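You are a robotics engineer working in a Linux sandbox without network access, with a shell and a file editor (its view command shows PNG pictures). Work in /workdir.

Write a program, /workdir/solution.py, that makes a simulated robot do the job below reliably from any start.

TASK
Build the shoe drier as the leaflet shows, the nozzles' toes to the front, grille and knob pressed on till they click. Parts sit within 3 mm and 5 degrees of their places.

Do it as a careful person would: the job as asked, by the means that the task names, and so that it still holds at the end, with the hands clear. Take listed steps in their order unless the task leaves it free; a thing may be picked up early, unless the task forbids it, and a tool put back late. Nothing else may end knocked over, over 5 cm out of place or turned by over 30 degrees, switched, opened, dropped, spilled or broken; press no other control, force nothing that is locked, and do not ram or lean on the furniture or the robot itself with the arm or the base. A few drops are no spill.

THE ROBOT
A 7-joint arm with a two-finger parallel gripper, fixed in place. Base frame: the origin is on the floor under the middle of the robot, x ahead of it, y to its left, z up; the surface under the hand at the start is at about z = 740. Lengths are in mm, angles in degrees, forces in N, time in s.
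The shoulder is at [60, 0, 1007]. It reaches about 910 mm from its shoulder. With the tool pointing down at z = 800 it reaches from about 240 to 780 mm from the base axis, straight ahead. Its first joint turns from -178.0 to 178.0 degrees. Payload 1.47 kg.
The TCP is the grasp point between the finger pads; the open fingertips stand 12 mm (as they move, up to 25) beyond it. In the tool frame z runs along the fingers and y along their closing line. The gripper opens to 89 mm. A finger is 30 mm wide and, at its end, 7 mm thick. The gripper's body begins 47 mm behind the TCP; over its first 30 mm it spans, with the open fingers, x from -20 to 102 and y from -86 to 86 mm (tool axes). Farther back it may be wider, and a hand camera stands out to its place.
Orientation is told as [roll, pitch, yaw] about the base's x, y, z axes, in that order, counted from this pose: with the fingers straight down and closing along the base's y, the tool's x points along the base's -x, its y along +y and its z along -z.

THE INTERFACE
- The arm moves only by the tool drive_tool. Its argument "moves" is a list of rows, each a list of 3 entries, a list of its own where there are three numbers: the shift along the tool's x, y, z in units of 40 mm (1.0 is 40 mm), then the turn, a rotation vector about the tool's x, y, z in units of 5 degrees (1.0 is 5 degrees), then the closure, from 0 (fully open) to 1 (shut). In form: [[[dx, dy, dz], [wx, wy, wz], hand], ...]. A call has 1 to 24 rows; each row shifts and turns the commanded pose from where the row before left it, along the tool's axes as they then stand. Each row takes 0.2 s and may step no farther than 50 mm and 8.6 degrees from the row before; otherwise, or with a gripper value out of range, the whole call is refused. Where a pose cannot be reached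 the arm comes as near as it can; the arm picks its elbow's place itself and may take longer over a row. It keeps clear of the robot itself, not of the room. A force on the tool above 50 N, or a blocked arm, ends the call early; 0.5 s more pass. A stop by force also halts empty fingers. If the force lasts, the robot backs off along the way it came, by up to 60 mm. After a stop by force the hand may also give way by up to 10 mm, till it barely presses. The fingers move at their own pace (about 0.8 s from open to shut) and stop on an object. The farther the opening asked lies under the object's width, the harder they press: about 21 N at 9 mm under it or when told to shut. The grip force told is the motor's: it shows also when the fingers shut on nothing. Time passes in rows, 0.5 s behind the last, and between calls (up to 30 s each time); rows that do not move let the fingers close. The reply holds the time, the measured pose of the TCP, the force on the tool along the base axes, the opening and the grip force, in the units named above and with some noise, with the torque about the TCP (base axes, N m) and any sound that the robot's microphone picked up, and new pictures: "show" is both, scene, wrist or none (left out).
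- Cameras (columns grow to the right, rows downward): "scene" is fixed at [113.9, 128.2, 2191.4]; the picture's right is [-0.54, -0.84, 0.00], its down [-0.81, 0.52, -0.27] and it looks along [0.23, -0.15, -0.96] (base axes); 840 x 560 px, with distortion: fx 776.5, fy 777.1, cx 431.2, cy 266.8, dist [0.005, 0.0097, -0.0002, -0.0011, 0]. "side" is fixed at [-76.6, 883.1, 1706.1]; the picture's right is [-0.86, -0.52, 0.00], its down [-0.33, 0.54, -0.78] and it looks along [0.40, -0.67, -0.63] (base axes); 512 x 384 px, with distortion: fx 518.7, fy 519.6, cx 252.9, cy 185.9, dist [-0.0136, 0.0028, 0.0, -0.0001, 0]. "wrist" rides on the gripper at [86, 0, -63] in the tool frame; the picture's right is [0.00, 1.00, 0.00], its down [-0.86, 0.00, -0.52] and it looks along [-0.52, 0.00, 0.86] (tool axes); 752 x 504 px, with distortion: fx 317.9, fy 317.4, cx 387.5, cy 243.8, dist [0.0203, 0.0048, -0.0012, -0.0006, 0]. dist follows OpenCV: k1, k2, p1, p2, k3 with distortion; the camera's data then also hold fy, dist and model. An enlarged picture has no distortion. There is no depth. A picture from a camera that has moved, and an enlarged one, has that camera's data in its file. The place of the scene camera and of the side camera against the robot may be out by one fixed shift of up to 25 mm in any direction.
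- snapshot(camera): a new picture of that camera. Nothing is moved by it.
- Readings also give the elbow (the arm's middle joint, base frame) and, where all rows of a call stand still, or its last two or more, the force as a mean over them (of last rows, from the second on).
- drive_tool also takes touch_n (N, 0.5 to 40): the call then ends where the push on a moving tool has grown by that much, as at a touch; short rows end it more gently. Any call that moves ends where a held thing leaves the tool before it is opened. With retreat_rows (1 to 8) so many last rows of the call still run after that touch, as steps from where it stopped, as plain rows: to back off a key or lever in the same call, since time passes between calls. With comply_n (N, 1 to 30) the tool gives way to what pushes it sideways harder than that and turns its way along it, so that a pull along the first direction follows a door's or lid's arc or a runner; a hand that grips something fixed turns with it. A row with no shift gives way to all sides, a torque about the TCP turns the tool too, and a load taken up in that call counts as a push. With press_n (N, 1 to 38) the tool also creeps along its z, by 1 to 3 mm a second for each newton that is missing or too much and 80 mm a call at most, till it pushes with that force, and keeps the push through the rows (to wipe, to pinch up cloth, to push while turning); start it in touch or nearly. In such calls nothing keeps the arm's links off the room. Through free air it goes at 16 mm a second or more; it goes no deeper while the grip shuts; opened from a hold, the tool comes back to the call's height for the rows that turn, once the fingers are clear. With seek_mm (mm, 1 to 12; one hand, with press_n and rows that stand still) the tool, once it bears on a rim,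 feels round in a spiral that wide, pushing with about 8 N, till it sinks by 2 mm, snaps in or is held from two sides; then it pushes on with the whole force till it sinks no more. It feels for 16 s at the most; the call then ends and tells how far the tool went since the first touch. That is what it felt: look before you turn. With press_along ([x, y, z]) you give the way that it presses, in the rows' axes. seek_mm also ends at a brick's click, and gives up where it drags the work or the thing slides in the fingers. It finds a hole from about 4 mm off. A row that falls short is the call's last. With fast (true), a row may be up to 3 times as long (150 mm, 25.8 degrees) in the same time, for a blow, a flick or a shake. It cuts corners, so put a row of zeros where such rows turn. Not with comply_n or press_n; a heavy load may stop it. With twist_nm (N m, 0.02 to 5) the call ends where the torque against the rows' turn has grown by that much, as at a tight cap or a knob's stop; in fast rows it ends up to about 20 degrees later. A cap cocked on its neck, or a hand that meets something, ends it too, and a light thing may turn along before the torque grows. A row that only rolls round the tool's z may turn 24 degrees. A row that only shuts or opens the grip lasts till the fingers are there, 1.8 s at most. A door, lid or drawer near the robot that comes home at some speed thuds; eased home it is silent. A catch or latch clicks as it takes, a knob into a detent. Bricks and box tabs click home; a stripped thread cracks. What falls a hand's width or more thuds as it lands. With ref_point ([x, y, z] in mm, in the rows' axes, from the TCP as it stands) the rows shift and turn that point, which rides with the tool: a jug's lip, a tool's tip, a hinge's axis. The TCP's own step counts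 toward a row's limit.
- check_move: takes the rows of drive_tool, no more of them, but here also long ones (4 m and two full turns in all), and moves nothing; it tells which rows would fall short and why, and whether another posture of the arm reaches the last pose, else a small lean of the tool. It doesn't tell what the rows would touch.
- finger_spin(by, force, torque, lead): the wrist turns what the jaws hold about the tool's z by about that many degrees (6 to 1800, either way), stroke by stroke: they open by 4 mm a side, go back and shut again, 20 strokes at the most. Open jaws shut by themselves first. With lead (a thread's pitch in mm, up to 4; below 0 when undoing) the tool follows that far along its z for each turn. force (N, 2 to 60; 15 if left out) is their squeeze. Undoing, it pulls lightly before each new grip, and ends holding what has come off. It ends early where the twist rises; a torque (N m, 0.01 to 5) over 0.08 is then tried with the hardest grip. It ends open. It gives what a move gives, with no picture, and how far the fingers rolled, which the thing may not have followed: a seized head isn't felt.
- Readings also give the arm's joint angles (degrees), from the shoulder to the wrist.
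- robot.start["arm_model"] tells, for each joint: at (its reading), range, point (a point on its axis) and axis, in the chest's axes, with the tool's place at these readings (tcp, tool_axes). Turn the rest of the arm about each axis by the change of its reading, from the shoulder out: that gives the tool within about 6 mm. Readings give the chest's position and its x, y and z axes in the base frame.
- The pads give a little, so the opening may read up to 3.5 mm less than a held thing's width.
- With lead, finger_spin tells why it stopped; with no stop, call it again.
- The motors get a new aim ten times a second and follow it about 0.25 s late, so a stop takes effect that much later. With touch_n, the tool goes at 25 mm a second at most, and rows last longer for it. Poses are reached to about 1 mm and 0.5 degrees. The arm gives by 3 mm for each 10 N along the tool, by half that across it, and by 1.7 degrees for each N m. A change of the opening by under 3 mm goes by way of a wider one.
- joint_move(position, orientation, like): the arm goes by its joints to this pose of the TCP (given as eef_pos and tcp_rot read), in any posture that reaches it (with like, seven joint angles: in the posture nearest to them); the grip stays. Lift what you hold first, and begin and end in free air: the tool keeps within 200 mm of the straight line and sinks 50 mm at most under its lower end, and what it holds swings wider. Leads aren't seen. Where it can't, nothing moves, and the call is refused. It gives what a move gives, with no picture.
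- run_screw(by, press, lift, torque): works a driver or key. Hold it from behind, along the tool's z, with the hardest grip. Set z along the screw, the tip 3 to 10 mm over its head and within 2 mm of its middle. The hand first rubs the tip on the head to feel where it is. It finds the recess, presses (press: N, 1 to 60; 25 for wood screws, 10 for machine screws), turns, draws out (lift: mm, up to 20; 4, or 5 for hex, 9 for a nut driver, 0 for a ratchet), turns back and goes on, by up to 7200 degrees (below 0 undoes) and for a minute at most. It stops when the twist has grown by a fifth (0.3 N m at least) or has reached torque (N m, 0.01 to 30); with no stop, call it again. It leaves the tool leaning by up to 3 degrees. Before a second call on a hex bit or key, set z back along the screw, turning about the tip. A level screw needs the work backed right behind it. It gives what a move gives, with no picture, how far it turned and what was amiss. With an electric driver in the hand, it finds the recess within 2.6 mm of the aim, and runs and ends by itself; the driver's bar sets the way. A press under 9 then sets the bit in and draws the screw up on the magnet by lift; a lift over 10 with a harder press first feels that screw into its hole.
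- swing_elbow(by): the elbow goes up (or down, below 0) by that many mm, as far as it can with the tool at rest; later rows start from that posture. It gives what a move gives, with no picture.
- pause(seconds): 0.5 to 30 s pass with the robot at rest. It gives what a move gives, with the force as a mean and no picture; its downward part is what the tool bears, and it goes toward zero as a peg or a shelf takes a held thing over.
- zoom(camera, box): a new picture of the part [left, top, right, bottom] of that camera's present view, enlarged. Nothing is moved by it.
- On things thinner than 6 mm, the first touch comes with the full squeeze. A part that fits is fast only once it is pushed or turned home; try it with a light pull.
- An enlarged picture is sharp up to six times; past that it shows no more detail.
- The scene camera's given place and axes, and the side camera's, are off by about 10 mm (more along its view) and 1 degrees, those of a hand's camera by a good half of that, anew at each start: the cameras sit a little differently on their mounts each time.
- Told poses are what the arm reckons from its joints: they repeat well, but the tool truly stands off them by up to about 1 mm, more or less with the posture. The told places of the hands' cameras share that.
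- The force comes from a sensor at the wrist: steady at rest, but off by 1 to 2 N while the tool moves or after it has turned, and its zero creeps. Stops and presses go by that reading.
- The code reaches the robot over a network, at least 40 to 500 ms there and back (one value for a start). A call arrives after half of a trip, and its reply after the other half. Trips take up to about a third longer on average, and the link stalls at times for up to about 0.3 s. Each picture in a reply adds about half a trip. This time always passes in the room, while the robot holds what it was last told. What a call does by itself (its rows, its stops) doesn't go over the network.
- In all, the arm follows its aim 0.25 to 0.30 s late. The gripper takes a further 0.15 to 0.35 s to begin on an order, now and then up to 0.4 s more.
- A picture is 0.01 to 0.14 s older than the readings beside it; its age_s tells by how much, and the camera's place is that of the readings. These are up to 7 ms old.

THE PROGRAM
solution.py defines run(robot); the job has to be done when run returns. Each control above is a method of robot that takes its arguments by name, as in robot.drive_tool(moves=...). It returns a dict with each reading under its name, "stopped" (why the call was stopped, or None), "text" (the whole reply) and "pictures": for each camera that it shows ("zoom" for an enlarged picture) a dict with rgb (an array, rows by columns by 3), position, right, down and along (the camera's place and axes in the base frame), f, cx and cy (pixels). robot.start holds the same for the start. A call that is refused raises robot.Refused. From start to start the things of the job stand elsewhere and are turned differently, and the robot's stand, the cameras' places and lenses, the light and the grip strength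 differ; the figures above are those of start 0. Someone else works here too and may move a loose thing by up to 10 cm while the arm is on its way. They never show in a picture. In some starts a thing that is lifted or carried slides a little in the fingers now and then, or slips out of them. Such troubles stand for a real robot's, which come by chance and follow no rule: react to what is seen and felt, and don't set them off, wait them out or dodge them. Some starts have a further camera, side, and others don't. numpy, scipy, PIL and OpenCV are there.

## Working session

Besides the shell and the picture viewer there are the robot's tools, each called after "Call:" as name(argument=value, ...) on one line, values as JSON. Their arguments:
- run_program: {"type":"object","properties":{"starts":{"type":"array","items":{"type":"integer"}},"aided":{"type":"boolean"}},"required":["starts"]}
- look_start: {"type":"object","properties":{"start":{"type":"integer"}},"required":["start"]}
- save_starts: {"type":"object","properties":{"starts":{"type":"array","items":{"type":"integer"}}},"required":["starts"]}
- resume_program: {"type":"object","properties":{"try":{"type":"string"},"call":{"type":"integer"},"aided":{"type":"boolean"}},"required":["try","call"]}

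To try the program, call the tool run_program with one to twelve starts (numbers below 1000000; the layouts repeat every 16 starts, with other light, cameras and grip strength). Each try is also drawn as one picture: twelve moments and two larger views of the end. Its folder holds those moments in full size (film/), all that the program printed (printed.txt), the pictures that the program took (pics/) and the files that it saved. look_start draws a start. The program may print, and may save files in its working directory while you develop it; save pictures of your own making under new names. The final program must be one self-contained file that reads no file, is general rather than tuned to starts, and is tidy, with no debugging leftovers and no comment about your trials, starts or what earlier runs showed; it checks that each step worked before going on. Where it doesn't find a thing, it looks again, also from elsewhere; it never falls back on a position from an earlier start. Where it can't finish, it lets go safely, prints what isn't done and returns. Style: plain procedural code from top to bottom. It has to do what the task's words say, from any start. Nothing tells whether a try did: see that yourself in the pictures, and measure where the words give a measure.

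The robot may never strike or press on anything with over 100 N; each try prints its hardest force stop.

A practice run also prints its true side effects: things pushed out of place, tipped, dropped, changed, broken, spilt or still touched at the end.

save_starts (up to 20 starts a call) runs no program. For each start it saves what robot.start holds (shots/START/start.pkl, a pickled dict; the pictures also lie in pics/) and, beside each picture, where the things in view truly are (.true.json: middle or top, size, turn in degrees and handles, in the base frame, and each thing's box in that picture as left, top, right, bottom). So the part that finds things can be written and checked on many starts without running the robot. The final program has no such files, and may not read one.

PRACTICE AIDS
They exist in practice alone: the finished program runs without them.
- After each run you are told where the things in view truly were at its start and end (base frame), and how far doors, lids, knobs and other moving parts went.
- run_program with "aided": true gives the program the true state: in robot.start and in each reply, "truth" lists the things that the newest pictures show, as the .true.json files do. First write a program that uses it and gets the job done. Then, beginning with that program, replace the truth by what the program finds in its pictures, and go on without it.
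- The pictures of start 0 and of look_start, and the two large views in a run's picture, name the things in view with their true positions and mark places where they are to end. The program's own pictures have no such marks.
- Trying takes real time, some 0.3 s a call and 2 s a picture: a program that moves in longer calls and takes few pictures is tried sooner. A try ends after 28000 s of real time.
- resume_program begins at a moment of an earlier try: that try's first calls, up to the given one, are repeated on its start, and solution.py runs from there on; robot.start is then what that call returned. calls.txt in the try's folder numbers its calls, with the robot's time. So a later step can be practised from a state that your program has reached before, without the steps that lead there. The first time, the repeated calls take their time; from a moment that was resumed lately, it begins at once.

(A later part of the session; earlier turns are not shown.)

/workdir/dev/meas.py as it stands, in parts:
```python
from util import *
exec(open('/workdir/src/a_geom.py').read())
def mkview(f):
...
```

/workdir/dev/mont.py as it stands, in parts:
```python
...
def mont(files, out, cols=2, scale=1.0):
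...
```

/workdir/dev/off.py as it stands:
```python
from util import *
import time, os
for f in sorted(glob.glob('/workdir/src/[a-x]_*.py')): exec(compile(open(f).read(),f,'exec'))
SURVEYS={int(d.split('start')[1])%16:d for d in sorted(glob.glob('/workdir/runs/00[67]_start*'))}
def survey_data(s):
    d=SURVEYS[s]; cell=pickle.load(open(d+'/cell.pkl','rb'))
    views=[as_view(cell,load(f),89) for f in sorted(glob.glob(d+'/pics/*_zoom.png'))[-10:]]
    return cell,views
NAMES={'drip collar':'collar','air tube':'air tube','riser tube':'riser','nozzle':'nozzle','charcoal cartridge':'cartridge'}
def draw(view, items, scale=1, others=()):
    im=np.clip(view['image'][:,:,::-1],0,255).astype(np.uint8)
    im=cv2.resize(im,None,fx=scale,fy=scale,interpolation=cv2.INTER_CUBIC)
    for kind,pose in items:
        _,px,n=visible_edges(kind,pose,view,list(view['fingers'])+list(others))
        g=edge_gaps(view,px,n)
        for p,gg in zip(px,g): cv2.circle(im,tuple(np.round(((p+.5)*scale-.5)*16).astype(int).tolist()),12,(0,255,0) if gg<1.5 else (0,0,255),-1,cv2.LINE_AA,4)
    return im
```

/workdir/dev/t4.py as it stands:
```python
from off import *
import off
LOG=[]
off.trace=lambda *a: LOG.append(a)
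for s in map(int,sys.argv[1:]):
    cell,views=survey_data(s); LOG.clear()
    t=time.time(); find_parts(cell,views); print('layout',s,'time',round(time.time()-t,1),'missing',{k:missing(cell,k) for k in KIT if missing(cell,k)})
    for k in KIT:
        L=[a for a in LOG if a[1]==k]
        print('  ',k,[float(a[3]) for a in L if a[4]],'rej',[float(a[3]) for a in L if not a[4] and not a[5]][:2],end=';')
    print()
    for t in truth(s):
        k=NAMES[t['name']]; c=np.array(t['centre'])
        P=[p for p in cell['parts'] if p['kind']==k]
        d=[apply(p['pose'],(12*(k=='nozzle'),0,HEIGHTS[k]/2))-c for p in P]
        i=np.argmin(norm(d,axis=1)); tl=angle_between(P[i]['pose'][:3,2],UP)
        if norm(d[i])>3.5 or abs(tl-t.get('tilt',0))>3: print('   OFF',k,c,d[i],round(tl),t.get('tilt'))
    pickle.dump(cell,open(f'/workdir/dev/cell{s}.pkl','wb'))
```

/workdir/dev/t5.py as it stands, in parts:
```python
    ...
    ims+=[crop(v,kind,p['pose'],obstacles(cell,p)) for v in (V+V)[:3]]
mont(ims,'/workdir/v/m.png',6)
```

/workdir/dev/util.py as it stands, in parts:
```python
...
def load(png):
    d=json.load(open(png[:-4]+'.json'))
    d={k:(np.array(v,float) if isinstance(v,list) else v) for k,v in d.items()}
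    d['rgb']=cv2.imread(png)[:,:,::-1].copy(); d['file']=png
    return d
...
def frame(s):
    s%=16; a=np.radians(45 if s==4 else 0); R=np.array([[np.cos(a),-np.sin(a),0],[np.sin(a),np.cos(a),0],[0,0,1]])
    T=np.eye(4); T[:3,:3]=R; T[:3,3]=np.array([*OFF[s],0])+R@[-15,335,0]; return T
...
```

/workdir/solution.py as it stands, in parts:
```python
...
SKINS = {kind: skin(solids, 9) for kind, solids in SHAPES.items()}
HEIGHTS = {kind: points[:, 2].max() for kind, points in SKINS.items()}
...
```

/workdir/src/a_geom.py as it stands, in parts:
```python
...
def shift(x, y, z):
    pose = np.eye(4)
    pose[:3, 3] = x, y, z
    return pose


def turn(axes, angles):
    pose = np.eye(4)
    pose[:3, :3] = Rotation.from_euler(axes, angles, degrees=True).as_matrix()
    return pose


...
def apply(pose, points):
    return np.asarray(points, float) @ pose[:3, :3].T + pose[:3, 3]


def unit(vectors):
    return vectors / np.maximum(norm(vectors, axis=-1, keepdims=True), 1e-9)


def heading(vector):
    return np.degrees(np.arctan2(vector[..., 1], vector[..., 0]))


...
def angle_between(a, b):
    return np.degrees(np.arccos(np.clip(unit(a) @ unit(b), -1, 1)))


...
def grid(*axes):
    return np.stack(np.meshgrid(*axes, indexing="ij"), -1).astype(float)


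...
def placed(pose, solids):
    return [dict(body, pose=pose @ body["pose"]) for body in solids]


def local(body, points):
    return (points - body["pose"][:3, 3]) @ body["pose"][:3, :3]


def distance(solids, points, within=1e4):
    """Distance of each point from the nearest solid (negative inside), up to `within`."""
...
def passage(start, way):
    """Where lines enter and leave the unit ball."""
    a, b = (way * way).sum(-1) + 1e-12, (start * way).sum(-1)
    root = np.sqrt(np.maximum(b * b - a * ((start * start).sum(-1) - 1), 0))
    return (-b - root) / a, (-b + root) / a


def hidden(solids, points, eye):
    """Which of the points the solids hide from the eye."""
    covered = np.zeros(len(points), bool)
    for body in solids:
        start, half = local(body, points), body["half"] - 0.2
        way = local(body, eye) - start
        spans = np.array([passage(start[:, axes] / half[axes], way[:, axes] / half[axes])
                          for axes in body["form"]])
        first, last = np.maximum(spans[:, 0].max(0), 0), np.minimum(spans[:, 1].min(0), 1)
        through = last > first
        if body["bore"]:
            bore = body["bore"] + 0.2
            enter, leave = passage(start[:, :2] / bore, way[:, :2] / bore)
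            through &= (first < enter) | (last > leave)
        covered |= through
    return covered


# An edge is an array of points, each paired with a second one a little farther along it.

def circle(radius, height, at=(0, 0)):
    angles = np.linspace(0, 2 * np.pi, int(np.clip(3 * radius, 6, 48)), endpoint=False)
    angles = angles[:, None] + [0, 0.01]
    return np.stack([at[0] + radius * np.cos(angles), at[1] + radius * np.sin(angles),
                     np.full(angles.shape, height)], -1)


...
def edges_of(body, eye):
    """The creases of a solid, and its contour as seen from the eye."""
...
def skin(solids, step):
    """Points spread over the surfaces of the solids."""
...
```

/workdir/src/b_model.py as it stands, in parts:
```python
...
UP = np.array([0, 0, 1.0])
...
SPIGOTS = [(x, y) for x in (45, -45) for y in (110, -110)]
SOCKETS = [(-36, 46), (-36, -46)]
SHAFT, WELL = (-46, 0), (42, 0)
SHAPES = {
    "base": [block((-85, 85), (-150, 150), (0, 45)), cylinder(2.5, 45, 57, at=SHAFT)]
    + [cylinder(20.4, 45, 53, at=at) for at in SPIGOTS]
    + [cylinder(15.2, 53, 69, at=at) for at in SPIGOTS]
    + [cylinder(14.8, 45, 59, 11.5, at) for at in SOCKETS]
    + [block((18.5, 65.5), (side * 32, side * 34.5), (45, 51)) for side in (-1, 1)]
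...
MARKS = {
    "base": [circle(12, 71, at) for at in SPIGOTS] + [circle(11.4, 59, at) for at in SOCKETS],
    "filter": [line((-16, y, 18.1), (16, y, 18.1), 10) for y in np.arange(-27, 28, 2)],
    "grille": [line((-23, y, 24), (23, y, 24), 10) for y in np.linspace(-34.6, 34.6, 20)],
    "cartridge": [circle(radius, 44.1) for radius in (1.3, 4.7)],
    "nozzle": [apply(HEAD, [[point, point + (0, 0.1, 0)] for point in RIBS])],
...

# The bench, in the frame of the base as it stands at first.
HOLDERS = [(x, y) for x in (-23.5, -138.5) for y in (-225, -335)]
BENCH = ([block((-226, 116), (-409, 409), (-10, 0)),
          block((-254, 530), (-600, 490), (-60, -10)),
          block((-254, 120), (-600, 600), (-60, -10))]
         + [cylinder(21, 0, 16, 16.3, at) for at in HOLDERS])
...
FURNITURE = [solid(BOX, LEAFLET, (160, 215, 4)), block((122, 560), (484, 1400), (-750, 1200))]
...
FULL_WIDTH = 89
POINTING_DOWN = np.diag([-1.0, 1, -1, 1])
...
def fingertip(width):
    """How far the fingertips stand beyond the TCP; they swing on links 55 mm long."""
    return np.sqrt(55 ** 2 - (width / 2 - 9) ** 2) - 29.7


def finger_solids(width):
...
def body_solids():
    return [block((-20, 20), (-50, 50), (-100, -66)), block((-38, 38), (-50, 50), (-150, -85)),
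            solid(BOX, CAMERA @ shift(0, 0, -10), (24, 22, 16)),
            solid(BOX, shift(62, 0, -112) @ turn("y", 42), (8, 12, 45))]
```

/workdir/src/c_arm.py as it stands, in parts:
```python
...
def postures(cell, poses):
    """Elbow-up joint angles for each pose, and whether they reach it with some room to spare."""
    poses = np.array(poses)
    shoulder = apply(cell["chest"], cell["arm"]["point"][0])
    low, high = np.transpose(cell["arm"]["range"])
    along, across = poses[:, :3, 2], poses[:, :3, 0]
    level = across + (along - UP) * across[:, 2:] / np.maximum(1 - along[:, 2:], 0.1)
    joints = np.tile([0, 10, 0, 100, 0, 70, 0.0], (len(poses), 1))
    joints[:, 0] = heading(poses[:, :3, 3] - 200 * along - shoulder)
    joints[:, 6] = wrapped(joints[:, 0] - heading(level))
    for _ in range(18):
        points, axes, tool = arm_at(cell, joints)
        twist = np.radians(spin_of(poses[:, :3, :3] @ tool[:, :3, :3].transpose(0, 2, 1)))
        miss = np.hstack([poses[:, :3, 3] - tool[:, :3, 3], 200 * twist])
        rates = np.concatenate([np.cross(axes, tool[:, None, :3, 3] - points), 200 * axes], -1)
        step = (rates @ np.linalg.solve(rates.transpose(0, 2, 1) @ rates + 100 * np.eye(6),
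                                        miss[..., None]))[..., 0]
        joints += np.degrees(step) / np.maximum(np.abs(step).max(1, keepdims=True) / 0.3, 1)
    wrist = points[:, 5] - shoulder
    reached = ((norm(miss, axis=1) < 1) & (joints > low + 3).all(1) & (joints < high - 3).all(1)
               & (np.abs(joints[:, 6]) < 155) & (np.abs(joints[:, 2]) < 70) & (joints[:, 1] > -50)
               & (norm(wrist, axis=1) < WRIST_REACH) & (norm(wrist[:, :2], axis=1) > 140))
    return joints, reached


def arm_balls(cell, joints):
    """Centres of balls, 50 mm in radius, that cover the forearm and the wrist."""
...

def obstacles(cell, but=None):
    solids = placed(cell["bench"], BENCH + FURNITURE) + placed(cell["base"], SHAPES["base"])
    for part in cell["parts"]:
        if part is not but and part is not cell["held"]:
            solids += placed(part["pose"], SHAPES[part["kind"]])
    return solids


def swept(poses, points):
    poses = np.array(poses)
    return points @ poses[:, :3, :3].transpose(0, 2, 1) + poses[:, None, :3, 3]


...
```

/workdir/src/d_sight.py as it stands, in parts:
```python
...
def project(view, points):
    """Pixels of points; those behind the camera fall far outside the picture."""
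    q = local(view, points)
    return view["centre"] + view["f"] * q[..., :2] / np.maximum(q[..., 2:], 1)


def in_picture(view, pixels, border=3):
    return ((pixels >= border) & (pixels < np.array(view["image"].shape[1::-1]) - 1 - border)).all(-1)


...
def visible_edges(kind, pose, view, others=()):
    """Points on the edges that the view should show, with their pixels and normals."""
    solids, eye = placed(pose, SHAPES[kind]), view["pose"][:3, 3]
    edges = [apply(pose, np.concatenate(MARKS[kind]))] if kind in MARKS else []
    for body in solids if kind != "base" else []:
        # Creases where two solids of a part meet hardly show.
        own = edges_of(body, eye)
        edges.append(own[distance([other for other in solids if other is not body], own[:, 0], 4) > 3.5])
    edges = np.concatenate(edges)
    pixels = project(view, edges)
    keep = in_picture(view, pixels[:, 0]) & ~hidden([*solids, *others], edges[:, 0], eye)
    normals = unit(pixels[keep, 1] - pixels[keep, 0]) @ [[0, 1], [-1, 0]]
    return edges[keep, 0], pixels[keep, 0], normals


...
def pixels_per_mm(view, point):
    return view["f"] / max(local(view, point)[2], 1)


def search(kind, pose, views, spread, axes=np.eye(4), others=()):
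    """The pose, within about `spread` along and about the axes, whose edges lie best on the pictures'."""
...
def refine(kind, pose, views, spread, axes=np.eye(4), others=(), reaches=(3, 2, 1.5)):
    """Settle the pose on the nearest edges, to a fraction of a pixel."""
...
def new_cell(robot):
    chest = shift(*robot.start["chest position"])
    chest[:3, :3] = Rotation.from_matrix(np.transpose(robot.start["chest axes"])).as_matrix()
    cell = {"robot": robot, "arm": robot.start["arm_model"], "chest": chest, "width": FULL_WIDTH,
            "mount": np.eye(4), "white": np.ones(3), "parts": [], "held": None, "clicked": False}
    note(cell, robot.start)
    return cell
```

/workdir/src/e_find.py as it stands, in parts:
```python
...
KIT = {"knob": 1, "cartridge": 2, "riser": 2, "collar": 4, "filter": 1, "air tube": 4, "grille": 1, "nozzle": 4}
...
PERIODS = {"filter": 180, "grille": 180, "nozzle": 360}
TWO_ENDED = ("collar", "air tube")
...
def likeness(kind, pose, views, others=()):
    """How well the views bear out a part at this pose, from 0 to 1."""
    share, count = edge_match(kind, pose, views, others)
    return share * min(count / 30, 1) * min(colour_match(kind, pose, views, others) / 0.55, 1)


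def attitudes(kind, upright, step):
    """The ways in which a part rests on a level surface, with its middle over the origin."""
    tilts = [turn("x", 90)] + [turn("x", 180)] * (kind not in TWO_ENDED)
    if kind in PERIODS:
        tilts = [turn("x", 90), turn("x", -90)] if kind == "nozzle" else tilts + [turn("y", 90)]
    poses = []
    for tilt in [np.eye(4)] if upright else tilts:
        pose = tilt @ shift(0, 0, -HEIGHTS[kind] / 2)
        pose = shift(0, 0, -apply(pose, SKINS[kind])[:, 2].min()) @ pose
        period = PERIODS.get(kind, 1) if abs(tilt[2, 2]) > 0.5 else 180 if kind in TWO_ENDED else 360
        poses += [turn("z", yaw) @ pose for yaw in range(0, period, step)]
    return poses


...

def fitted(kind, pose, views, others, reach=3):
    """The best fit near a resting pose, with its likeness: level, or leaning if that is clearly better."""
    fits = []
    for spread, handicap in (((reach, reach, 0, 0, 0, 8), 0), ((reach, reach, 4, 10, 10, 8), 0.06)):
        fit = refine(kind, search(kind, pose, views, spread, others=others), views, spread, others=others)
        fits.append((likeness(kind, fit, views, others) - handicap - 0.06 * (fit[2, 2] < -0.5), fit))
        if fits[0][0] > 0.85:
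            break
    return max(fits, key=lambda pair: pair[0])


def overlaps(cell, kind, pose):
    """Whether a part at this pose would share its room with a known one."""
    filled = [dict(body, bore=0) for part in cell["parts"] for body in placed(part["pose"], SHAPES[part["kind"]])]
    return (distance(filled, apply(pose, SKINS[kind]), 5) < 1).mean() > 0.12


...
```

```bash
cd /workdir && python3 - <<'EOF'
import pickle
print(pickle.load(open('shots/0/start.pkl','rb'))['arm_model'])
s=open('src/b_model.py').read()
s=s.replace('''[circle(radius, 44.1) for radius in (1.3, 4.7)],''','''[circle(1.3, 44.1)],''')
open('src/b_model.py','w').write(s)
s=open('src/e_find.py').read()
s=s.replace('''[turn("x", 180)] * (kind not in TWO_ENDED)''','''[turn("x", 180)] * (kind not in (*TWO_ENDED, "cartridge"))''')
a=s.index('def fitted'); b=s.index('def overlaps')
s=s[:a]+'''def fitted(kind, pose, views, others, reach=3):
    """The best fit near a resting pose, with its likeness: level, or leaning if that is clearly better."""
    best = -1, pose
    for lean in (0, 14, 10):
        spread = reach, reach, 0.3 * lean, lean, lean, 8
        fit = refine(kind, search(kind, best[1], views, spread, others=others), views, spread, others=others)
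        score = likeness(kind, fit, views, others) - 0.06 * (lean > 0) - 0.06 * (fit[2, 2] < -0.5)
        if score > best[0]:
            best = score, fit
        if best[0] > 0.8:
            break
    return best


'''+s[b:]
open('src/e_find.py','w').write(s)
s=open('src/a_geom.py').read()
a=s.index('def hidden'); b=s.index('# An edge is an array')
s=s[:a]+'''def crossing(body, points, ends):
    """Where the lines from the points to their ends enter and leave a solid, its bore included."""
    start, half = local(body, points), body["half"] - 0.2
    way = local(body, ends) - start
    spans = np.array([passage(start[..., axes] / half[axes], way[..., axes] / half[axes])
                      for axes in body["form"]])
    return np.maximum(spans[:, 0].max(0), 0), np.minimum(spans[:, 1].min(0), 1)


def hidden(solids, points, eye):
    """Which of the points the solids hide from the eye."""
    covered = np.zeros(len(points), bool)
    for body in solids:
        first, last = crossing(body, points, eye)
        through = last > first
        if body["bore"]:
            start, end = (local(body, at)[..., :2] / (body["bore"] + 0.2) for at in (points, eye))
            enter, leave = passage(start, end - start)
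            through &= (first < enter) | (last > leave)
        covered |= through
    return covered


'''+s[b:]
open('src/a_geom.py','w').write(s)
EOF
cat > src/f_plan.py <<'EOF'


# ---------------------------------------------------------------- choosing grasps

MARGIN = 12     # the fingers open this much wider than the part
LIFT = 60       # length of the straight way to and from a grasp
CELL, EXTENT = 2, np.array([[-420, -760], [520, 760]])

# How high over a part's foot the fingers' lowest corner may be, the better one first.
FINGER_HEIGHTS = {"filter": (7.5, 4), "grille": (6, 10), "cartridge": (19, 26), "knob": (3.5, 6),
                  "collar": (3, 5.5), "air tube": (55, 40), "riser": (36, 22), "nozzle": (26, 20)}


def grasps_of(kind):
    """Tool poses in a part's frame. Those of one family hold the part alike."""
    period, families, rows = PERIODS.get(kind, 15), {}, []
    yaws = range(0, 360, period // 2 if kind in PERIODS else period)
    pitches = [0] + [side * pitch for pitch in (12, 24, 35, 45, 55, 70, 90) for side in (-1, 1)]
    sizes = np.ptp(skin(SHAPES[kind], 1), axis=0).round()
    for yaw, pitch, rank, over in itertools.product(yaws, pitches, (0, 1), (False, True)):
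        width = sizes[0] if yaw % 180 else sizes[1]
        behind = min(12, width / 2 - 3.5)
        height = (FINGER_HEIGHTS[kind][rank] + behind * np.cos(np.radians(pitch))
                  + 15.5 * np.sin(np.radians(abs(pitch))))
        pose = (shift(5 * (kind == "nozzle"), 0, HEIGHTS[kind] - height if over else height)
                @ turn("zx", (yaw, 180 * over)) @ POINTING_DOWN @ turn("y", pitch)
                @ shift(0, 0, behind - fingertip(width)))
        family = families.setdefault((yaw % period, pitch, rank, over and kind not in TWO_ENDED), len(families))
        rows.append((pose, width, family, rank + (width > sizes[:2].min()) + abs(pitch) / 45))
    return dict(zip(("poses", "widths", "families", "flaws"), map(np.array, zip(*rows))))


GRASPS = {kind: grasps_of(kind) for kind in KIT}


def squared(kind, pose):
    """The pose of a round part, turned about its axis till its y is level."""
    if kind in PERIODS:
        return pose
    return pose @ turn("z", heading(pose[2, :3] + 0.03 * pose[0, :3]))


def backed(tools, length):
    """Tool poses drawn back upward, along the pads."""
    tools = np.array(tools)
    tools[..., :3, 3] += length * unit(UP - tools[..., 2:3, 1] * tools[..., :3, 1])
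    return tools


def skyline(cell, but):
    """Maps of the height of all that is on the bench, widened by 4, 6, 10 and 16 mm."""
    floor = grid(*[range(low, high, CELL) for low, high in EXTENT.T], [-20])[:, :, 0]
    heights = np.full(floor.shape[:2], -10, np.float32)
    for body in placed(inv(cell["bench"]), obstacles(cell, but)):
        middle, extent = body["pose"][:2, 3] - EXTENT[0], np.abs(body["pose"][:2, :3]) @ body["half"]
        window = tuple(slice(max(int(low / CELL), 0), max(int(high / CELL) + 2, 0))
                       for low, high in zip(middle - extent, middle + extent))
        first, last = crossing(body, floor[window], floor[window] + 1000 * UP)
        heights[window] = np.maximum(heights[window], np.where(last > first, 1000 * last - 20, -10))
    return [cv2.dilate(heights, cv2.getStructuringElement(cv2.MORPH_ELLIPSE, (size, size)))
            for size in (5, 7, 11, 17)]


def efforts(cell, maps, tools, widths):
    """What each tool pose costs in lean, twist and closeness to things; infinite where it won't do."""
    lean = np.degrees(np.arccos(np.clip(-tools[:, 2, 2], -1, 1)))
    cost = np.full(len(tools), np.inf)
    for width in set(widths):
        index = np.flatnonzero((widths == width) & (lean < 60) & (np.abs(tools[:, 2, 1]) < 0.4))
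        if not len(index):
            continue
        joints, free = postures(cell, tools[index])
        free &= postures(cell, backed(tools[index], LIFT))[1]
        free &= distance(obstacles(cell), arm_balls(cell, joints), 70).min(1) > 60
        shut, wide = finger_solids(width), finger_solids(min(width + MARGIN, FULL_WIDTH))
        tips, rest = skin(shut[::5] + wide[::5], 5), skin(wide[1:5] + wide[6:] + body_solids(), 9)
        closeness = np.zeros(len(index))
        for points, clearance, least in ((tips, 1.2, 0), (rest, 5, 1)):
            points = np.hstack([swept(inv(cell["bench"]) @ backed(tools[index], back), points)
                                for back in (0, LIFT / 2)])
            i, j = np.moveaxis(np.clip((points[..., :2] - EXTENT[0]) / CELL + 0.5, 0,
                                       np.array(maps[0].shape) - 1).astype(int), -1, 0)
            hits = [(points[..., 2] - clearance < heights[i, j]).any(1) for heights in maps[least:]]
            free &= ~hits[0]
            closeness += np.sum(hits, 0)
        strain = (joints[:, 6] / 110) ** 2 + (joints[:, 4] / 60) ** 2 + (lean[index] / 35) ** 2
        cost[index] = np.where(free, strain + 0.7 * closeness, np.inf)
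    return cost


def grasp_efforts(cell, maps, kind, pose):
    grasps = GRASPS[kind]
    return efforts(cell, maps, squared(kind, pose) @ grasps["poses"], grasps["widths"]) + grasps["flaws"] / 2


def transfer(kind, here, there):
    """For each grasp, the cost of taking a part with it at one pose and leaving it at another."""
    families = GRASPS[kind]["families"]
    least = np.full(families.max() + 1, np.inf)
    np.minimum.at(least, families, there)
    return here + least[families]


def free_spots(cell, part):
    """A few roomy places on the mat, within easy reach."""
    points = apply(cell["bench"], grid(range(-180, 71, 10), range(-360, 361, 10), [10]).reshape(-1, 3))
    room = distance([body for body in obstacles(cell, [part]) if body["pose"][2, 3] > cell["bench"][2, 3]], points, 110)
    merit, spots = np.where(room > 45, room - 0.15 * np.abs(norm(points[:, :2], axis=1) - 560), -np.inf), []
    while len(spots) < 3 and np.isfinite(merit.max()):
        spots.append(points[merit.argmax()] - 10 * UP)
        merit[norm(points - spots[-1], axis=1) < 120] = -np.inf
    return spots


def way_stations(cell, part, upright):
    """Poses in which the part can be set down for a while."""
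    kind, others = part["kind"], obstacles(cell, [part])
    poses = [shift(*spot) @ turn("z", heading(spot)) @ pose
             for spot in free_spots(cell, part) for pose in attitudes(kind, upright, 45)]
    return [pose for pose in poses if distance(others, apply(pose, SKINS[kind]) + 12 * UP, 15).min() > 10]


def plan(cell, part, goal, stops, but=()):
    """The cost, the first grasp and the first resting pose of the best way to the goal, by so many stops at most."""
    kind, maps = part["kind"], skyline(cell, [part, *but])
    here = grasp_efforts(cell, maps, kind, part["pose"]) + part.get("failed", 0)
    poses = [goal]
    if stops and np.isfinite(here.min()):
        poses += way_stations(cell, part, True) + (way_stations(cell, part, False) if stops > 1 else [])
    there = [grasp_efforts(cell, maps, kind, pose) for pose in poses]
    to_go = [0] + [np.inf] * (len(poses) - 1)
    for _ in range(stops):
        onward = np.min([cost + rest for cost, rest in zip(there, to_go)], axis=0)
        to_go = [0] + [transfer(kind, cost, onward).min() + 3 for cost in there[1:]]
    costs = np.array([transfer(kind, here, cost) + rest for cost, rest in zip(there, to_go)])
    station, grasp = np.unravel_index(costs.argmin(), costs.shape)
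    return {"cost": costs.min(), "part": part, "grasp": grasp, "station": poses[station] if station else None}
EOF
python3 - <<'EOF'
s=open('/workdir/src/c_arm.py').read()
s=s.replace('def obstacles(cell, but=None):','def obstacles(cell, but=()):').replace('if part is not but and part is not cell["held"]:','if not any(part is other for other in (*but, cell["held"])):')
s=s.replace('''& (np.abs(joints[:, 6]) < 155) & (np.abs(joints[:, 2]) < 70) & (joints[:, 1] > -50)''','''& (np.abs(joints[:, 2::2]) < (70, 100, 160)).all(1) & (joints[:, 1] > -50)''')
open('/workdir/src/c_arm.py','w').write(s)
s=open('/workdir/src/b_model.py').read()
s=s.replace('''# The bench, in the frame''','''
def seat(kind, at, height, depth, yaw=0):
    """Where a part belongs on the base, and how far it slides in or on to get there."""
    return {"kind": kind, "pose": shift(*at, height) @ turn("z", yaw), "depth": depth}


# The leaflet's steps in their order. The risers go on the two back tubes.
SEATS = ([seat("filter", WELL, 45, 6), seat("grille", WELL, 45, 18)]
         + [seat("cartridge", at, 45, 14) for at in SOCKETS] + [seat("knob", SHAFT, 45, 12)]
         + [seat("collar", at, 45, 26) for at in SPIGOTS]
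         + [seat("air tube", at, 53, 18) for at in SPIGOTS]
         + [seat("riser", at, 123, 15) for at in SPIGOTS[:2]]
         + [seat("nozzle", at, 123, 15, 180) for at in SPIGOTS[2:]]
         + [seat("nozzle", at, 173, 15, 180) for at in SPIGOTS[:2]])
CLICKING = ("grille", "knob")

# The bench, in the frame''')
open('/workdir/src/b_model.py','w').write(s)
EOF
cd dev; cat > t6.py <<'EOF'
from off import *
import off
off.trace=lambda *a: None
for s in map(int,sys.argv[1:]):
    cell=pickle.load(open(f'cell{s}.pkl','rb')); t0=time.time(); out=[]
    for st in SEATS:
        goal=cell['base']@st['pose']; P=[p for p in cell['parts'] if p['kind']==st['kind'] and p['place'] is None]
        for stops in (0,1,2):
            best=min([plan(cell,p,goal,stops) for p in P],key=lambda a:a['cost'])
            if np.isfinite(best['cost']): break
        g=GRASPS[st['kind']]['poses'][best['grasp']]
        out.append(f"{st['kind'][:3]}:{best['cost']:.1f}"+(f"/s{stops}" if stops else '')+(f"/p{angle_between(g[:3,2],-UP):.0f}" if g[2,2]>-.999 else ''))
        if not np.isfinite(best['cost']): out.append(str([apply(inv(cell['base']),p['pose'][:3,3]).round() for p in P]))
        best['part'].update(pose=goal,place=st)
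    print(s,round(time.time()-t0),' '.join(out))
EOF
export OMP_NUM_THREADS=1 OPENBLAS_NUM_THREADS=1; (python3 t4.py 0 1 2 3 4 5 6 7 > /tmp/a.txt 2>&1 & python3 t4.py 8 9 10 11 12 13 14 15 > /tmp/b.txt 2>&1; wait; cat /tmp/a.txt /tmp/b.txt | grep -v knob);  (python3 t6.py 0 1 2 3 4 5 6 7 > /tmp/a.txt 2>&1 & python3 t6.py 8 9 10 11 12 13 14 15 > /tmp/b.txt 2>&1; wait; cat /tmp/a.txt /tmp/b.txt)
```

```text
{'at': [-33.11, -29.75, 15.78, 125.8, 7.95, 83.15, 159.74], 'range': [[-175.0, 175.0], [-116.0, 118.0], [-175.0, 175.0], [-3.0, 181.0], [-175.0, 175.0], [-95.0, 178.0], [-175.0, 175.0]], 'point': [[60.0, 0.0, 0.0], [60.0, 0.0, 0.0], [-61.8, 79.4, 254.4], [-17.3, 67.4, 279.4], [314.0, -43.7, 314.4], [314.0, -43.7, 314.4], [385.3, -69.8, 217.3]], 'axis': [[0.0, 0.0, 1.0], [0.5463, 0.8376, 0.0], [-0.4157, 0.2711, 0.8682], [0.328, 0.935, -0.1349], [0.9312, -0.344, -0.1205], [0.3468, 0.9379, 0.0023], [-0.0004, 0.0027, -1.0]], 'slides': [False, False, False, False, False, False, False], 'tcp': [385.2, -69.4, 67.5], 'tool_axes': [[-1.0, 0.0005, 0.0004], [0.0005, 1.0, 0.0027], [-0.0004, 0.0027, -1.0]]}
layout 0 time 21.8 missing {}
layout 1 time 28.2 missing {}
   OFF nozzle [ 350. -125.  784.] [-1.34 -1.23  1.06] 4 0
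layout 2 time 23.1 missing {}
layout 3 time 19.4 missing {}
layout 4 time 29.5 missing {}
layout 5 time 34.9 missing {}
layout 6 time 21.9 missing {}
layout 7 time 20.3 missing {}
layout 8 time 19.6 missing {}
layout 9 time 13.2 missing {}
layout 10 time 16.3 missing {}
layout 11 time 33.8 missing {}
layout 12 time 34.5 missing {}
layout 13 time 18.6 missing {}
layout 14 time 33.4 missing {}
layout 15 time 46.1 missing {}
   OFF cartridge [ 383. -291.  772.] [ 1.38  2.81 -2.37] 2 0
0 19 fil:0.7 gri:3.6 car:0.0 car:0.0 kno:1.3 col:1.5 col:1.5 col:3.8/p12 col:4.3/p24 air:0.0 air:0.0 air:0.0 air:inf/s2 [array([-25., 503.,   8.])] ris:0.0 ris:0.5/p12 noz:0.1 noz:0.1 noz:0.1 noz:0.2
1 17 fil:2.2/p12 gri:3.2 car:0.2 car:0.1 kno:1.2 col:1.6 col:1.9 col:5.1/p12 col:inf/s2 [array([144., 296.,  -5.])] air:0.0 air:0.0 air:0.0 air:0.6/p12 ris:0.0 ris:0.0 noz:0.1 noz:0.1 noz:0.1 noz:0.1
2 17 fil:inf/s2 [array([112., 289.,  -0.])] gri:3.3 car:0.0 car:2.6/p12 kno:1.2 col:1.4 col:1.4 col:3.9/p24 col:5.8/p35 air:0.0 air:0.0 air:0.0 air:0.5/p12 ris:0.0 ris:0.0 noz:0.1 noz:0.1 noz:1.8/p12 noz:inf/s2 [array([ -59., -215.,   17.])]
3 21 fil:0.9 gri:4.2/p12 car:0.0 car:0.9 kno:1.3 col:1.5 col:1.5 col:1.7 col:2.4/p12 air:0.0 air:0.0 air:0.0 air:0.0 ris:0.0 ris:inf/s2 [array([-162., -448.,    8.])] noz:0.1 noz:0.1 noz:0.1 noz:1.1
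4 17 fil:1.4 gri:3.1 car:0.0 car:0.1 kno:1.4 col:1.5 col:1.5 col:2.3/p12 col:2.4 air:0.0 air:0.0 air:0.0 air:inf/s2 [array([133., 495.,   8.])] ris:0.0 ris:0.0 noz:0.1 noz:0.1 noz:0.1 noz:0.2
5 16 fil:1.8 gri:3.6 car:0.0 car:0.0 kno:1.3 col:1.5 col:1.4 col:1.8 col:2.6/p12 air:0.0 air:0.0 air:0.0 air:0.2 ris:0.0 ris:0.0 noz:0.1 noz:0.2 noz:0.2 noz:0.3
6 21 fil:0.6 gri:3.4 car:0.0 car:0.0 kno:1.3 col:1.4 col:1.4 col:1.7 col:1.8 air:0.0 air:0.0 air:0.0 air:0.7/p12 ris:0.0 ris:inf/s2 [array([ -70., -444.,    8.])] noz:0.1 noz:0.1 noz:0.1 noz:2.4/p12
7 17 fil:1.1 gri:3.7 car:0.0 car:0.0 kno:1.3 col:1.4 col:1.9 col:2.9/p12 col:4.0/p24 air:0.0 air:0.0 air:0.0 air:1.5/p24 ris:0.2 ris:inf/s2 [array([ 155., -338.,    8.])] noz:0.0 noz:0.0 noz:0.1 noz:1.1
8 17 fil:1.2/p12 gri:3.4 car:0.1 car:0.5 kno:1.3 col:1.4 col:1.5 col:1.7 col:2.5/p12 air:0.0 air:0.0 air:0.0 air:0.0 ris:0.0 ris:0.1 noz:0.1 noz:0.1 noz:0.1 noz:0.1
9 16 fil:1.0 gri:3.5 car:0.0 car:0.4 kno:1.4 col:1.4 col:1.4 col:1.6 col:5.1 air:0.0 air:0.0 air:0.0 air:0.0 ris:0.0 ris:0.0 noz:0.1 noz:0.1 noz:0.1 noz:0.2
10 23 fil:1.0 gri:3.6 car:0.1 car:0.8 kno:1.4 col:1.4 col:1.4 col:1.6 col:1.7 air:0.0 air:0.0 air:0.0 air:inf/s2 [array([168., 246., -10.])] ris:0.5/p12 ris:inf/s2 [array([ -89., -443.,    8.])] noz:0.1 noz:0.1 noz:0.1 noz:0.2
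11 25 fil:1.1/p12 gri:3.4 car:0.0 car:0.0 kno:1.3 col:1.4 col:1.4 col:1.6 col:2.4 air:0.0 air:0.0 air:inf/s2 [array([-192.,  522.,    8.]), array([ -7., 514.,   8.])] air:inf/s2 [array([ -7., 514.,   8.])] ris:0.0 ris:0.0 noz:0.1 noz:0.1 noz:0.2 noz:1.1
12 26 fil:16.6/s2/p135 gri:3.4 car:0.0 car:0.0 kno:1.3 col:1.4 col:1.4 col:1.5 col:1.8 air:0.0 air:0.0 air:0.5/p12 air:0.5/p12 ris:0.0 ris:inf/s2 [array([ 160., -316.,    8.])] noz:0.1 noz:0.1 noz:0.1 noz:0.1
13 16 fil:0.7 gri:3.4 car:0.0 car:0.7/p12 kno:1.3 col:1.4 col:1.4 col:1.6 col:5.9/p24 air:0.0 air:0.0 air:0.0 air:0.0 ris:0.0 ris:0.1 noz:0.1 noz:0.1 noz:0.1 noz:0.1
14 19 fil:0.6 gri:3.6 car:0.0 car:0.2 kno:1.5 col:1.4 col:2.0/p12 col:2.4/p12 col:2.8/p12 air:0.0 air:0.0 air:0.0 air:inf/s2 [array([-32., 497.,   8.])] ris:0.5/p12 ris:0.5/p12 noz:0.1 noz:0.2 noz:0.1 noz:0.2
15 23 fil:28.0/s2/p135 gri:3.3 car:0.1 car:0.3 kno:1.3 col:1.4 col:1.4 col:1.6 col:inf/s2 [array([140., 271.,  -4.])] air:0.0 air:0.0 air:0.0 air:inf/s2 [array([116., 501.,   8.])] ris:0.1 ris:0.0 noz:0.1 noz:0.0 noz:0.1 noz:0.1
```

```bash
cd /workdir && python3 - <<'EOF'
s=open('src/f_plan.py').read()
a=s.index('        behind = min(12'); b=s.index('        family = families')
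s=s[:a]+'''        sine, cosine = np.sin(np.radians(abs(pitch))), np.cos(np.radians(pitch))
        height = FINGER_HEIGHTS[kind][rank] + 12 * cosine + 15.5 * sine
        # With a steep pitch the fingers stay short of the part's far side, on which it may be lying.
        short = max(12 * sine + 15.5 * cosine - sizes[1] / 2 + 3, 0) * (abs(pitch) > 30 and sizes[2] > 40)
        pose = (shift(5 * (kind == "nozzle"), 0, HEIGHTS[kind] - height if over else height)
                @ turn("zx", (yaw, 180 * over)) @ POINTING_DOWN @ shift(-np.sign(pitch) * short, 0, 0)
                @ turn("y", pitch) @ shift(0, 0, 12 - fingertip(width)))
'''+s[b:]
open('src/f_plan.py','w').write(s)
s=open('src/d_sight.py').read()
s=s.replace('''    edges = [apply(pose, np.concatenate(MARKS[kind]))] if kind in MARKS else []
''','''    blurred = kind in ("filter", "cartridge") and pixels_per_mm(view, pose[:3, 3]) < 1.4
    edges = [apply(pose, np.concatenate(MARKS[kind]))] if kind in MARKS and not blurred else []
''')
open('src/d_sight.py','w').write(s)
EOF
cd dev; cat > t7.py <<'EOF'
from off import *
import off
off.trace=lambda *a: None
def why(cell,part,pose):
    kind=part['kind']; G=GRASPS[kind]; tools=squared(kind,pose)@G['poses']; maps=skyline(cell,[part])
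    lean = np.degrees(np.arccos(np.clip(-tools[:, 2, 2], -1, 1)))
    idx=np.flatnonzero((lean<60)&(np.abs(tools[:,2,1])<0.4)); j,r=postures(cell,tools[idx]); r2=postures(cell,backed(tools[idx],LIFT))[1]
    a=distance(obstacles(cell), arm_balls(cell, j), 70).min(1) > 60
    e=grasp_efforts(cell,maps,kind,pose)
    print(kind,len(idx),'reach',r.sum(),'hover',(r&r2).sum(),'arm',(r&r2&a).sum(),'free',np.isfinite(e).sum(),'pitches',sorted(set(round(angle_between(g[:3,2],-UP)) for g in G['poses'][np.isfinite(e)])), 'tilt',angle_between(pose[:3,2],UP))
    return e
if __name__=='__main__':
  for s,kind,at in eval(sys.argv[1]):
    cell=pickle.load(open(f'cell{s}.pkl','rb'))
    p=min([p for p in cell['parts'] if p['kind']==kind],key=lambda p:norm(apply(inv(cell['base']),p['pose'][:3,3])[:2]-at))
    print(s,p['pose'][:3,3]); why(cell,p,p['pose']); why(cell,p,cell['base']@[st for st in SEATS if st['kind']==kind][0]['pose'])
EOF
python3 t7.py "[(1,'collar',(144,296)),(2,'filter',(112,289)),(10,'air tube',(168,246)),(15,'collar',(140,271)),(0,'air tube',(-25,503)),(4,'air tube',(133,495)),(15,'air tube',(116,501)),(7,'riser',(155,-338)),(2,'nozzle',(-59,-215)),(12,'riser',(160,-316))]"
```

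```text
1 [643.68 397.03 744.88]
collar 512 reach 166 hover 150 arm 132 free 0 pitches [] tilt 13.230711441795316
collar 528 reach 428 hover 414 arm 410 free 358 pitches [0, 12, 24, 35, 45, 55] tilt 0.0
2 [763.92 389.24 750.57]
filter 88 reach 16 hover 16 arm 16 free 0 pitches [] tilt 0.0
filter 88 reach 64 hover 64 arm 64 free 24 pitches [0, 12, 24, 35, 45, 55] tilt 0.0
10 [720.15 246.33 740.53]
air tube 528 reach 274 hover 250 arm 246 free 0 pitches [] tilt 0.0
air tube 528 reach 412 hover 395 arm 395 free 394 pitches [0, 12, 24, 35, 45, 55] tilt 0.0
15 [744.31 321.64 745.12]
collar 512 reach 98 hover 96 arm 86 free 0 pitches [] tilt 13.807833768645256
collar 528 reach 374 hover 366 arm 366 free 309 pitches [0, 12, 24, 35, 45, 55] tilt 0.0
0 [575.91 452.28 758.37]
air tube 120 reach 72 hover 68 arm 56 free 4 pitches [45, 55, 90] tilt 90.00000000272307
air tube 528 reach 400 hover 375 arm 375 free 364 pitches [0, 12, 24, 35, 45, 55] tilt 0.0
4 [167.93 797.87 758.16]
air tube 120 reach 36 hover 32 arm 18 free 0 pitches [] tilt 89.99999998675615
air tube 528 reach 404 hover 392 arm 392 free 391 pitches [0, 12, 24, 35, 45, 55] tilt 0.0
15 [721.02 551.57 757.47]
air tube 120 reach 14 hover 14 arm 10 free 1 pitches [35] tilt 89.99999999772909
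air tube 528 reach 366 hover 348 arm 348 free 342 pitches [0, 12, 24, 35, 45, 55] tilt 0.0
7 [ 806.29 -287.98  757.83]
riser 120 reach 29 hover 28 arm 17 free 4 pitches [125, 135] tilt 89.9999999858242
riser 528 reach 302 hover 284 arm 284 free 284 pitches [0, 12, 24, 35, 45, 55] tilt 0.0
2 [ 593.39 -114.27  767.11]Traceback (most recent call last):
  File "/workdir/dev/t7.py", line 16, in <module>
    print(s,p['pose'][:3,3]); why(cell,p,p['pose']); why(cell,p,cell['base']@[st for st in SEATS if st['kind']==kind][0]['pose'])
                              ~~~^^^^^^^^^^^^^^^^^^
  File "/workdir/dev/t7.py", line 8, in why
    a=distance(obstacles(cell), arm_balls(cell, j), 70).min(1) > 60
      ~~~~~~~~^^^^^^^^^^^^^^^^^^^^^^^^^^^^^^^^^^^^^^^^^
  File "/workdir/src/a_geom.py", line 103, in distance
    low, high = flat.min(0) - within, flat.max(0) + within
                ~~~~~~~~^^^
    return umr_minimum(a, axis, None, out, keepdims, initial, where)
ValueError: zero-size array to reduction operation minimum which has no identity
```

```bash
cd /workdir/dev && cat > t8.py <<'EOF'
from off import *
ims=[]
def wire(v,solids,col=(0,0,255)):
    im=np.clip(v['image'][:,:,::-1],0,255).astype(np.uint8).copy()
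    for b in solids:
        e=edges_of(b,v['pose'][:3,3])[:,0]
        for p in project(v,e): 
            if abs(p).max()<3000: cv2.circle(im,tuple(p.round().astype(int).tolist()),1,col,-1)
    return im
if __name__=='__main__':
  for s,i in eval(sys.argv[1]):
    cell,views=survey_data(s); ims.append(wire(views[i],placed(cell['bench'],BENCH+FURNITURE)+views[i]['fingers']))
  mont(ims,'/workdir/v/m.png',2)
EOF
python3 t8.py "[(1,5),(1,6),(4,5),(10,6),(5,5),(5,8)]"
```

```text
(no output)
```

View /workdir/v/m.png

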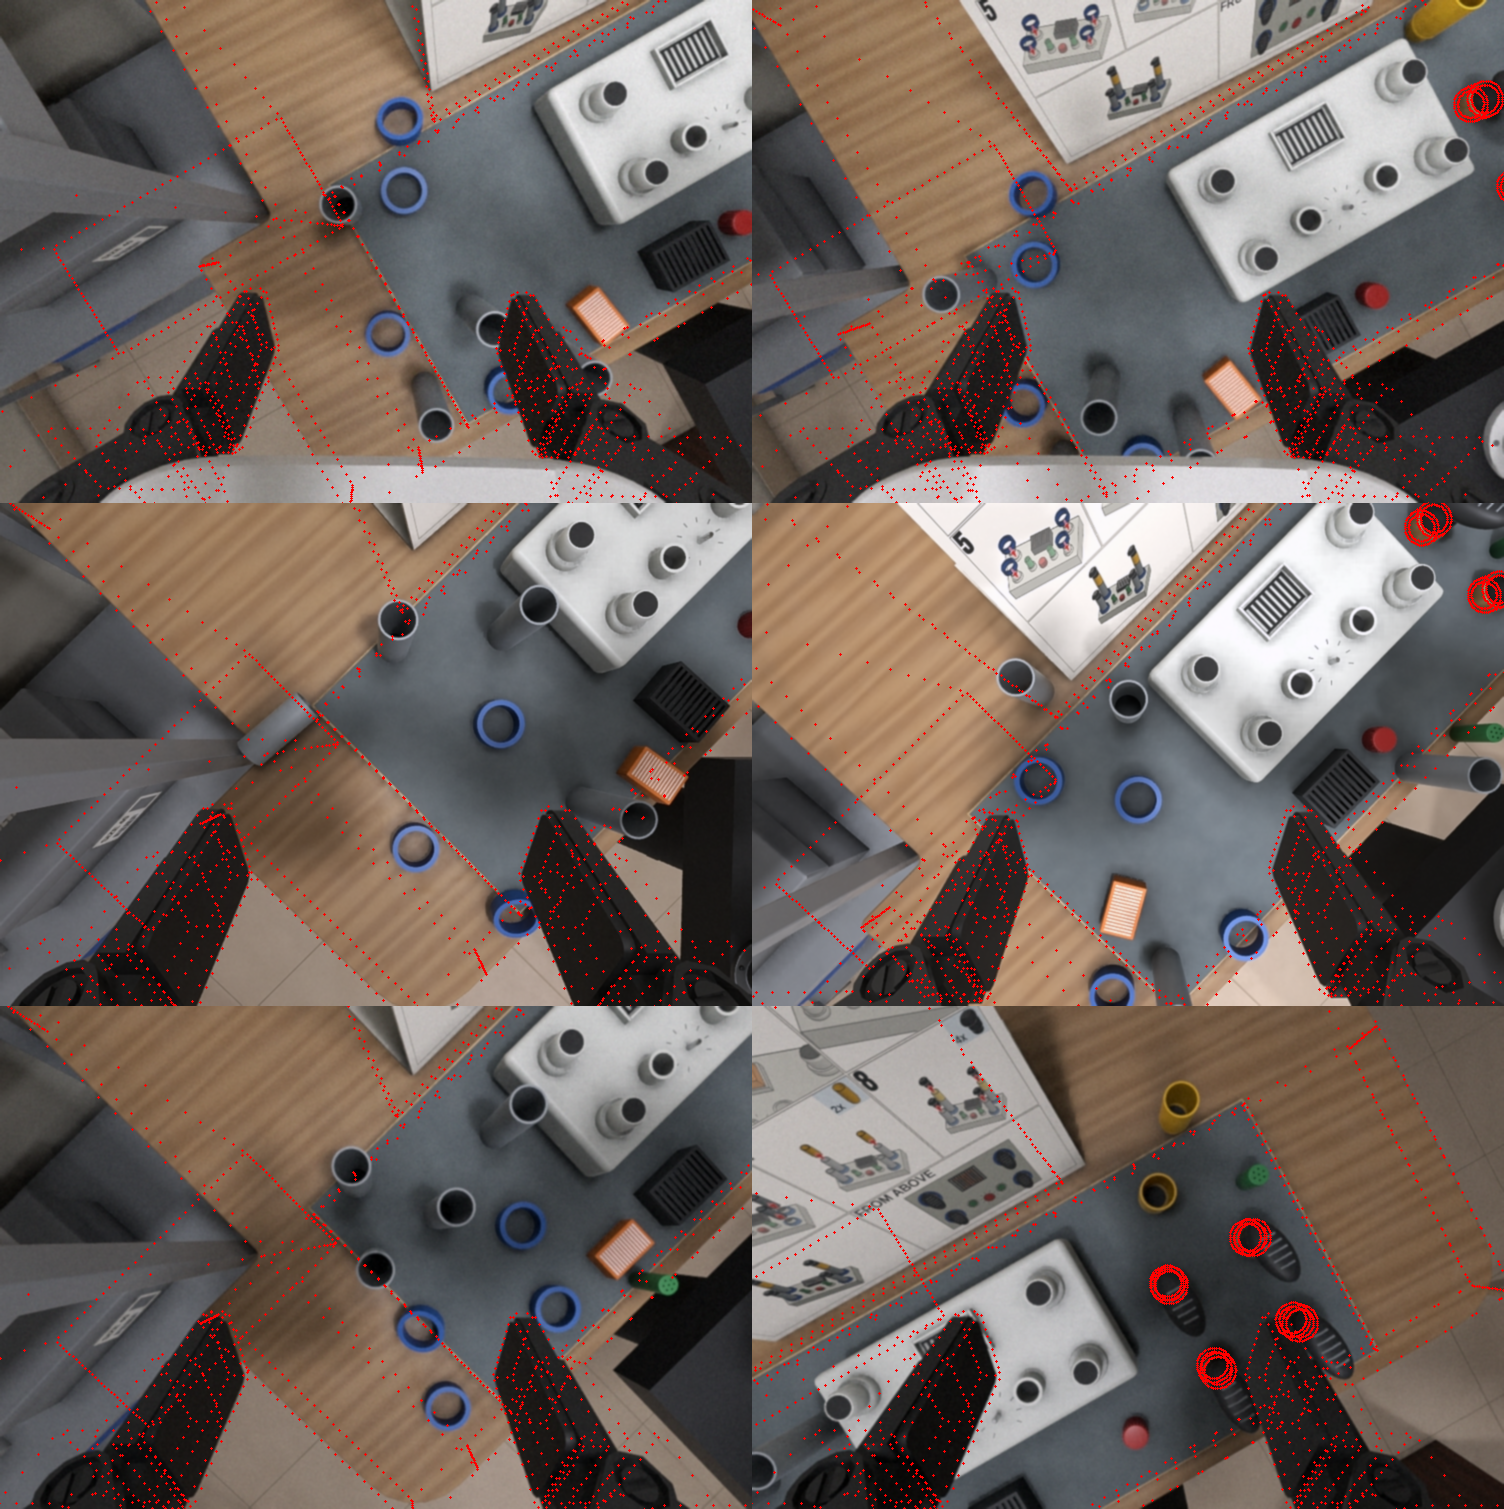

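```bash
cd /workdir/dev && cat > t9.py <<'EOF'
from off import *
def rect(cell,v,plane,xs,ys):
    P=apply(cell['bench']@plane,grid(xs,ys,[0])[:,:,0]); px=np.float32(project(v,P))
    im=cv2.remap(v['image'],px,None,cv2.INTER_CUBIC); 
    ok=in_picture(v,px)&~hidden(v['fingers'],P.reshape(-1,3),v['pose'][:3,3]).reshape(P.shape[:2]); im[~ok]=np.nan
    return im
def ticks(im,xs,ys,st=50):
    im=np.clip(np.nan_to_num(im)[:,:,::-1],0,255).astype(np.uint8).copy()
    for i,x in enumerate(xs):
        if x%st==0: im[i,::4]=(0,0,255); cv2.putText(im,str(int(x)),(0,i),0,0.35,(255,255,0))
    for j,y in enumerate(ys):
        if y%st==0: im[::4,j]=(0,0,255); cv2.putText(im,str(int(y)),(j,10),0,0.35,(255,255,0))
    return im
if __name__=='__main__':
  ims=[]
  import warnings; warnings.simplefilter('ignore')
  for s in range(16):
    cell,views=survey_data(s); xs=np.arange(260,90,-1.); ys=np.arange(600,-300,-1.)
    ims.append(ticks(np.nanmedian([rect(cell,v,shift(0,0,-10),xs,ys) for v in views[2:9]],0),xs,ys))
  mont(ims,'/workdir/v/m.png',2)
EOF
python3 t9.py
```

```text
(no output)
```

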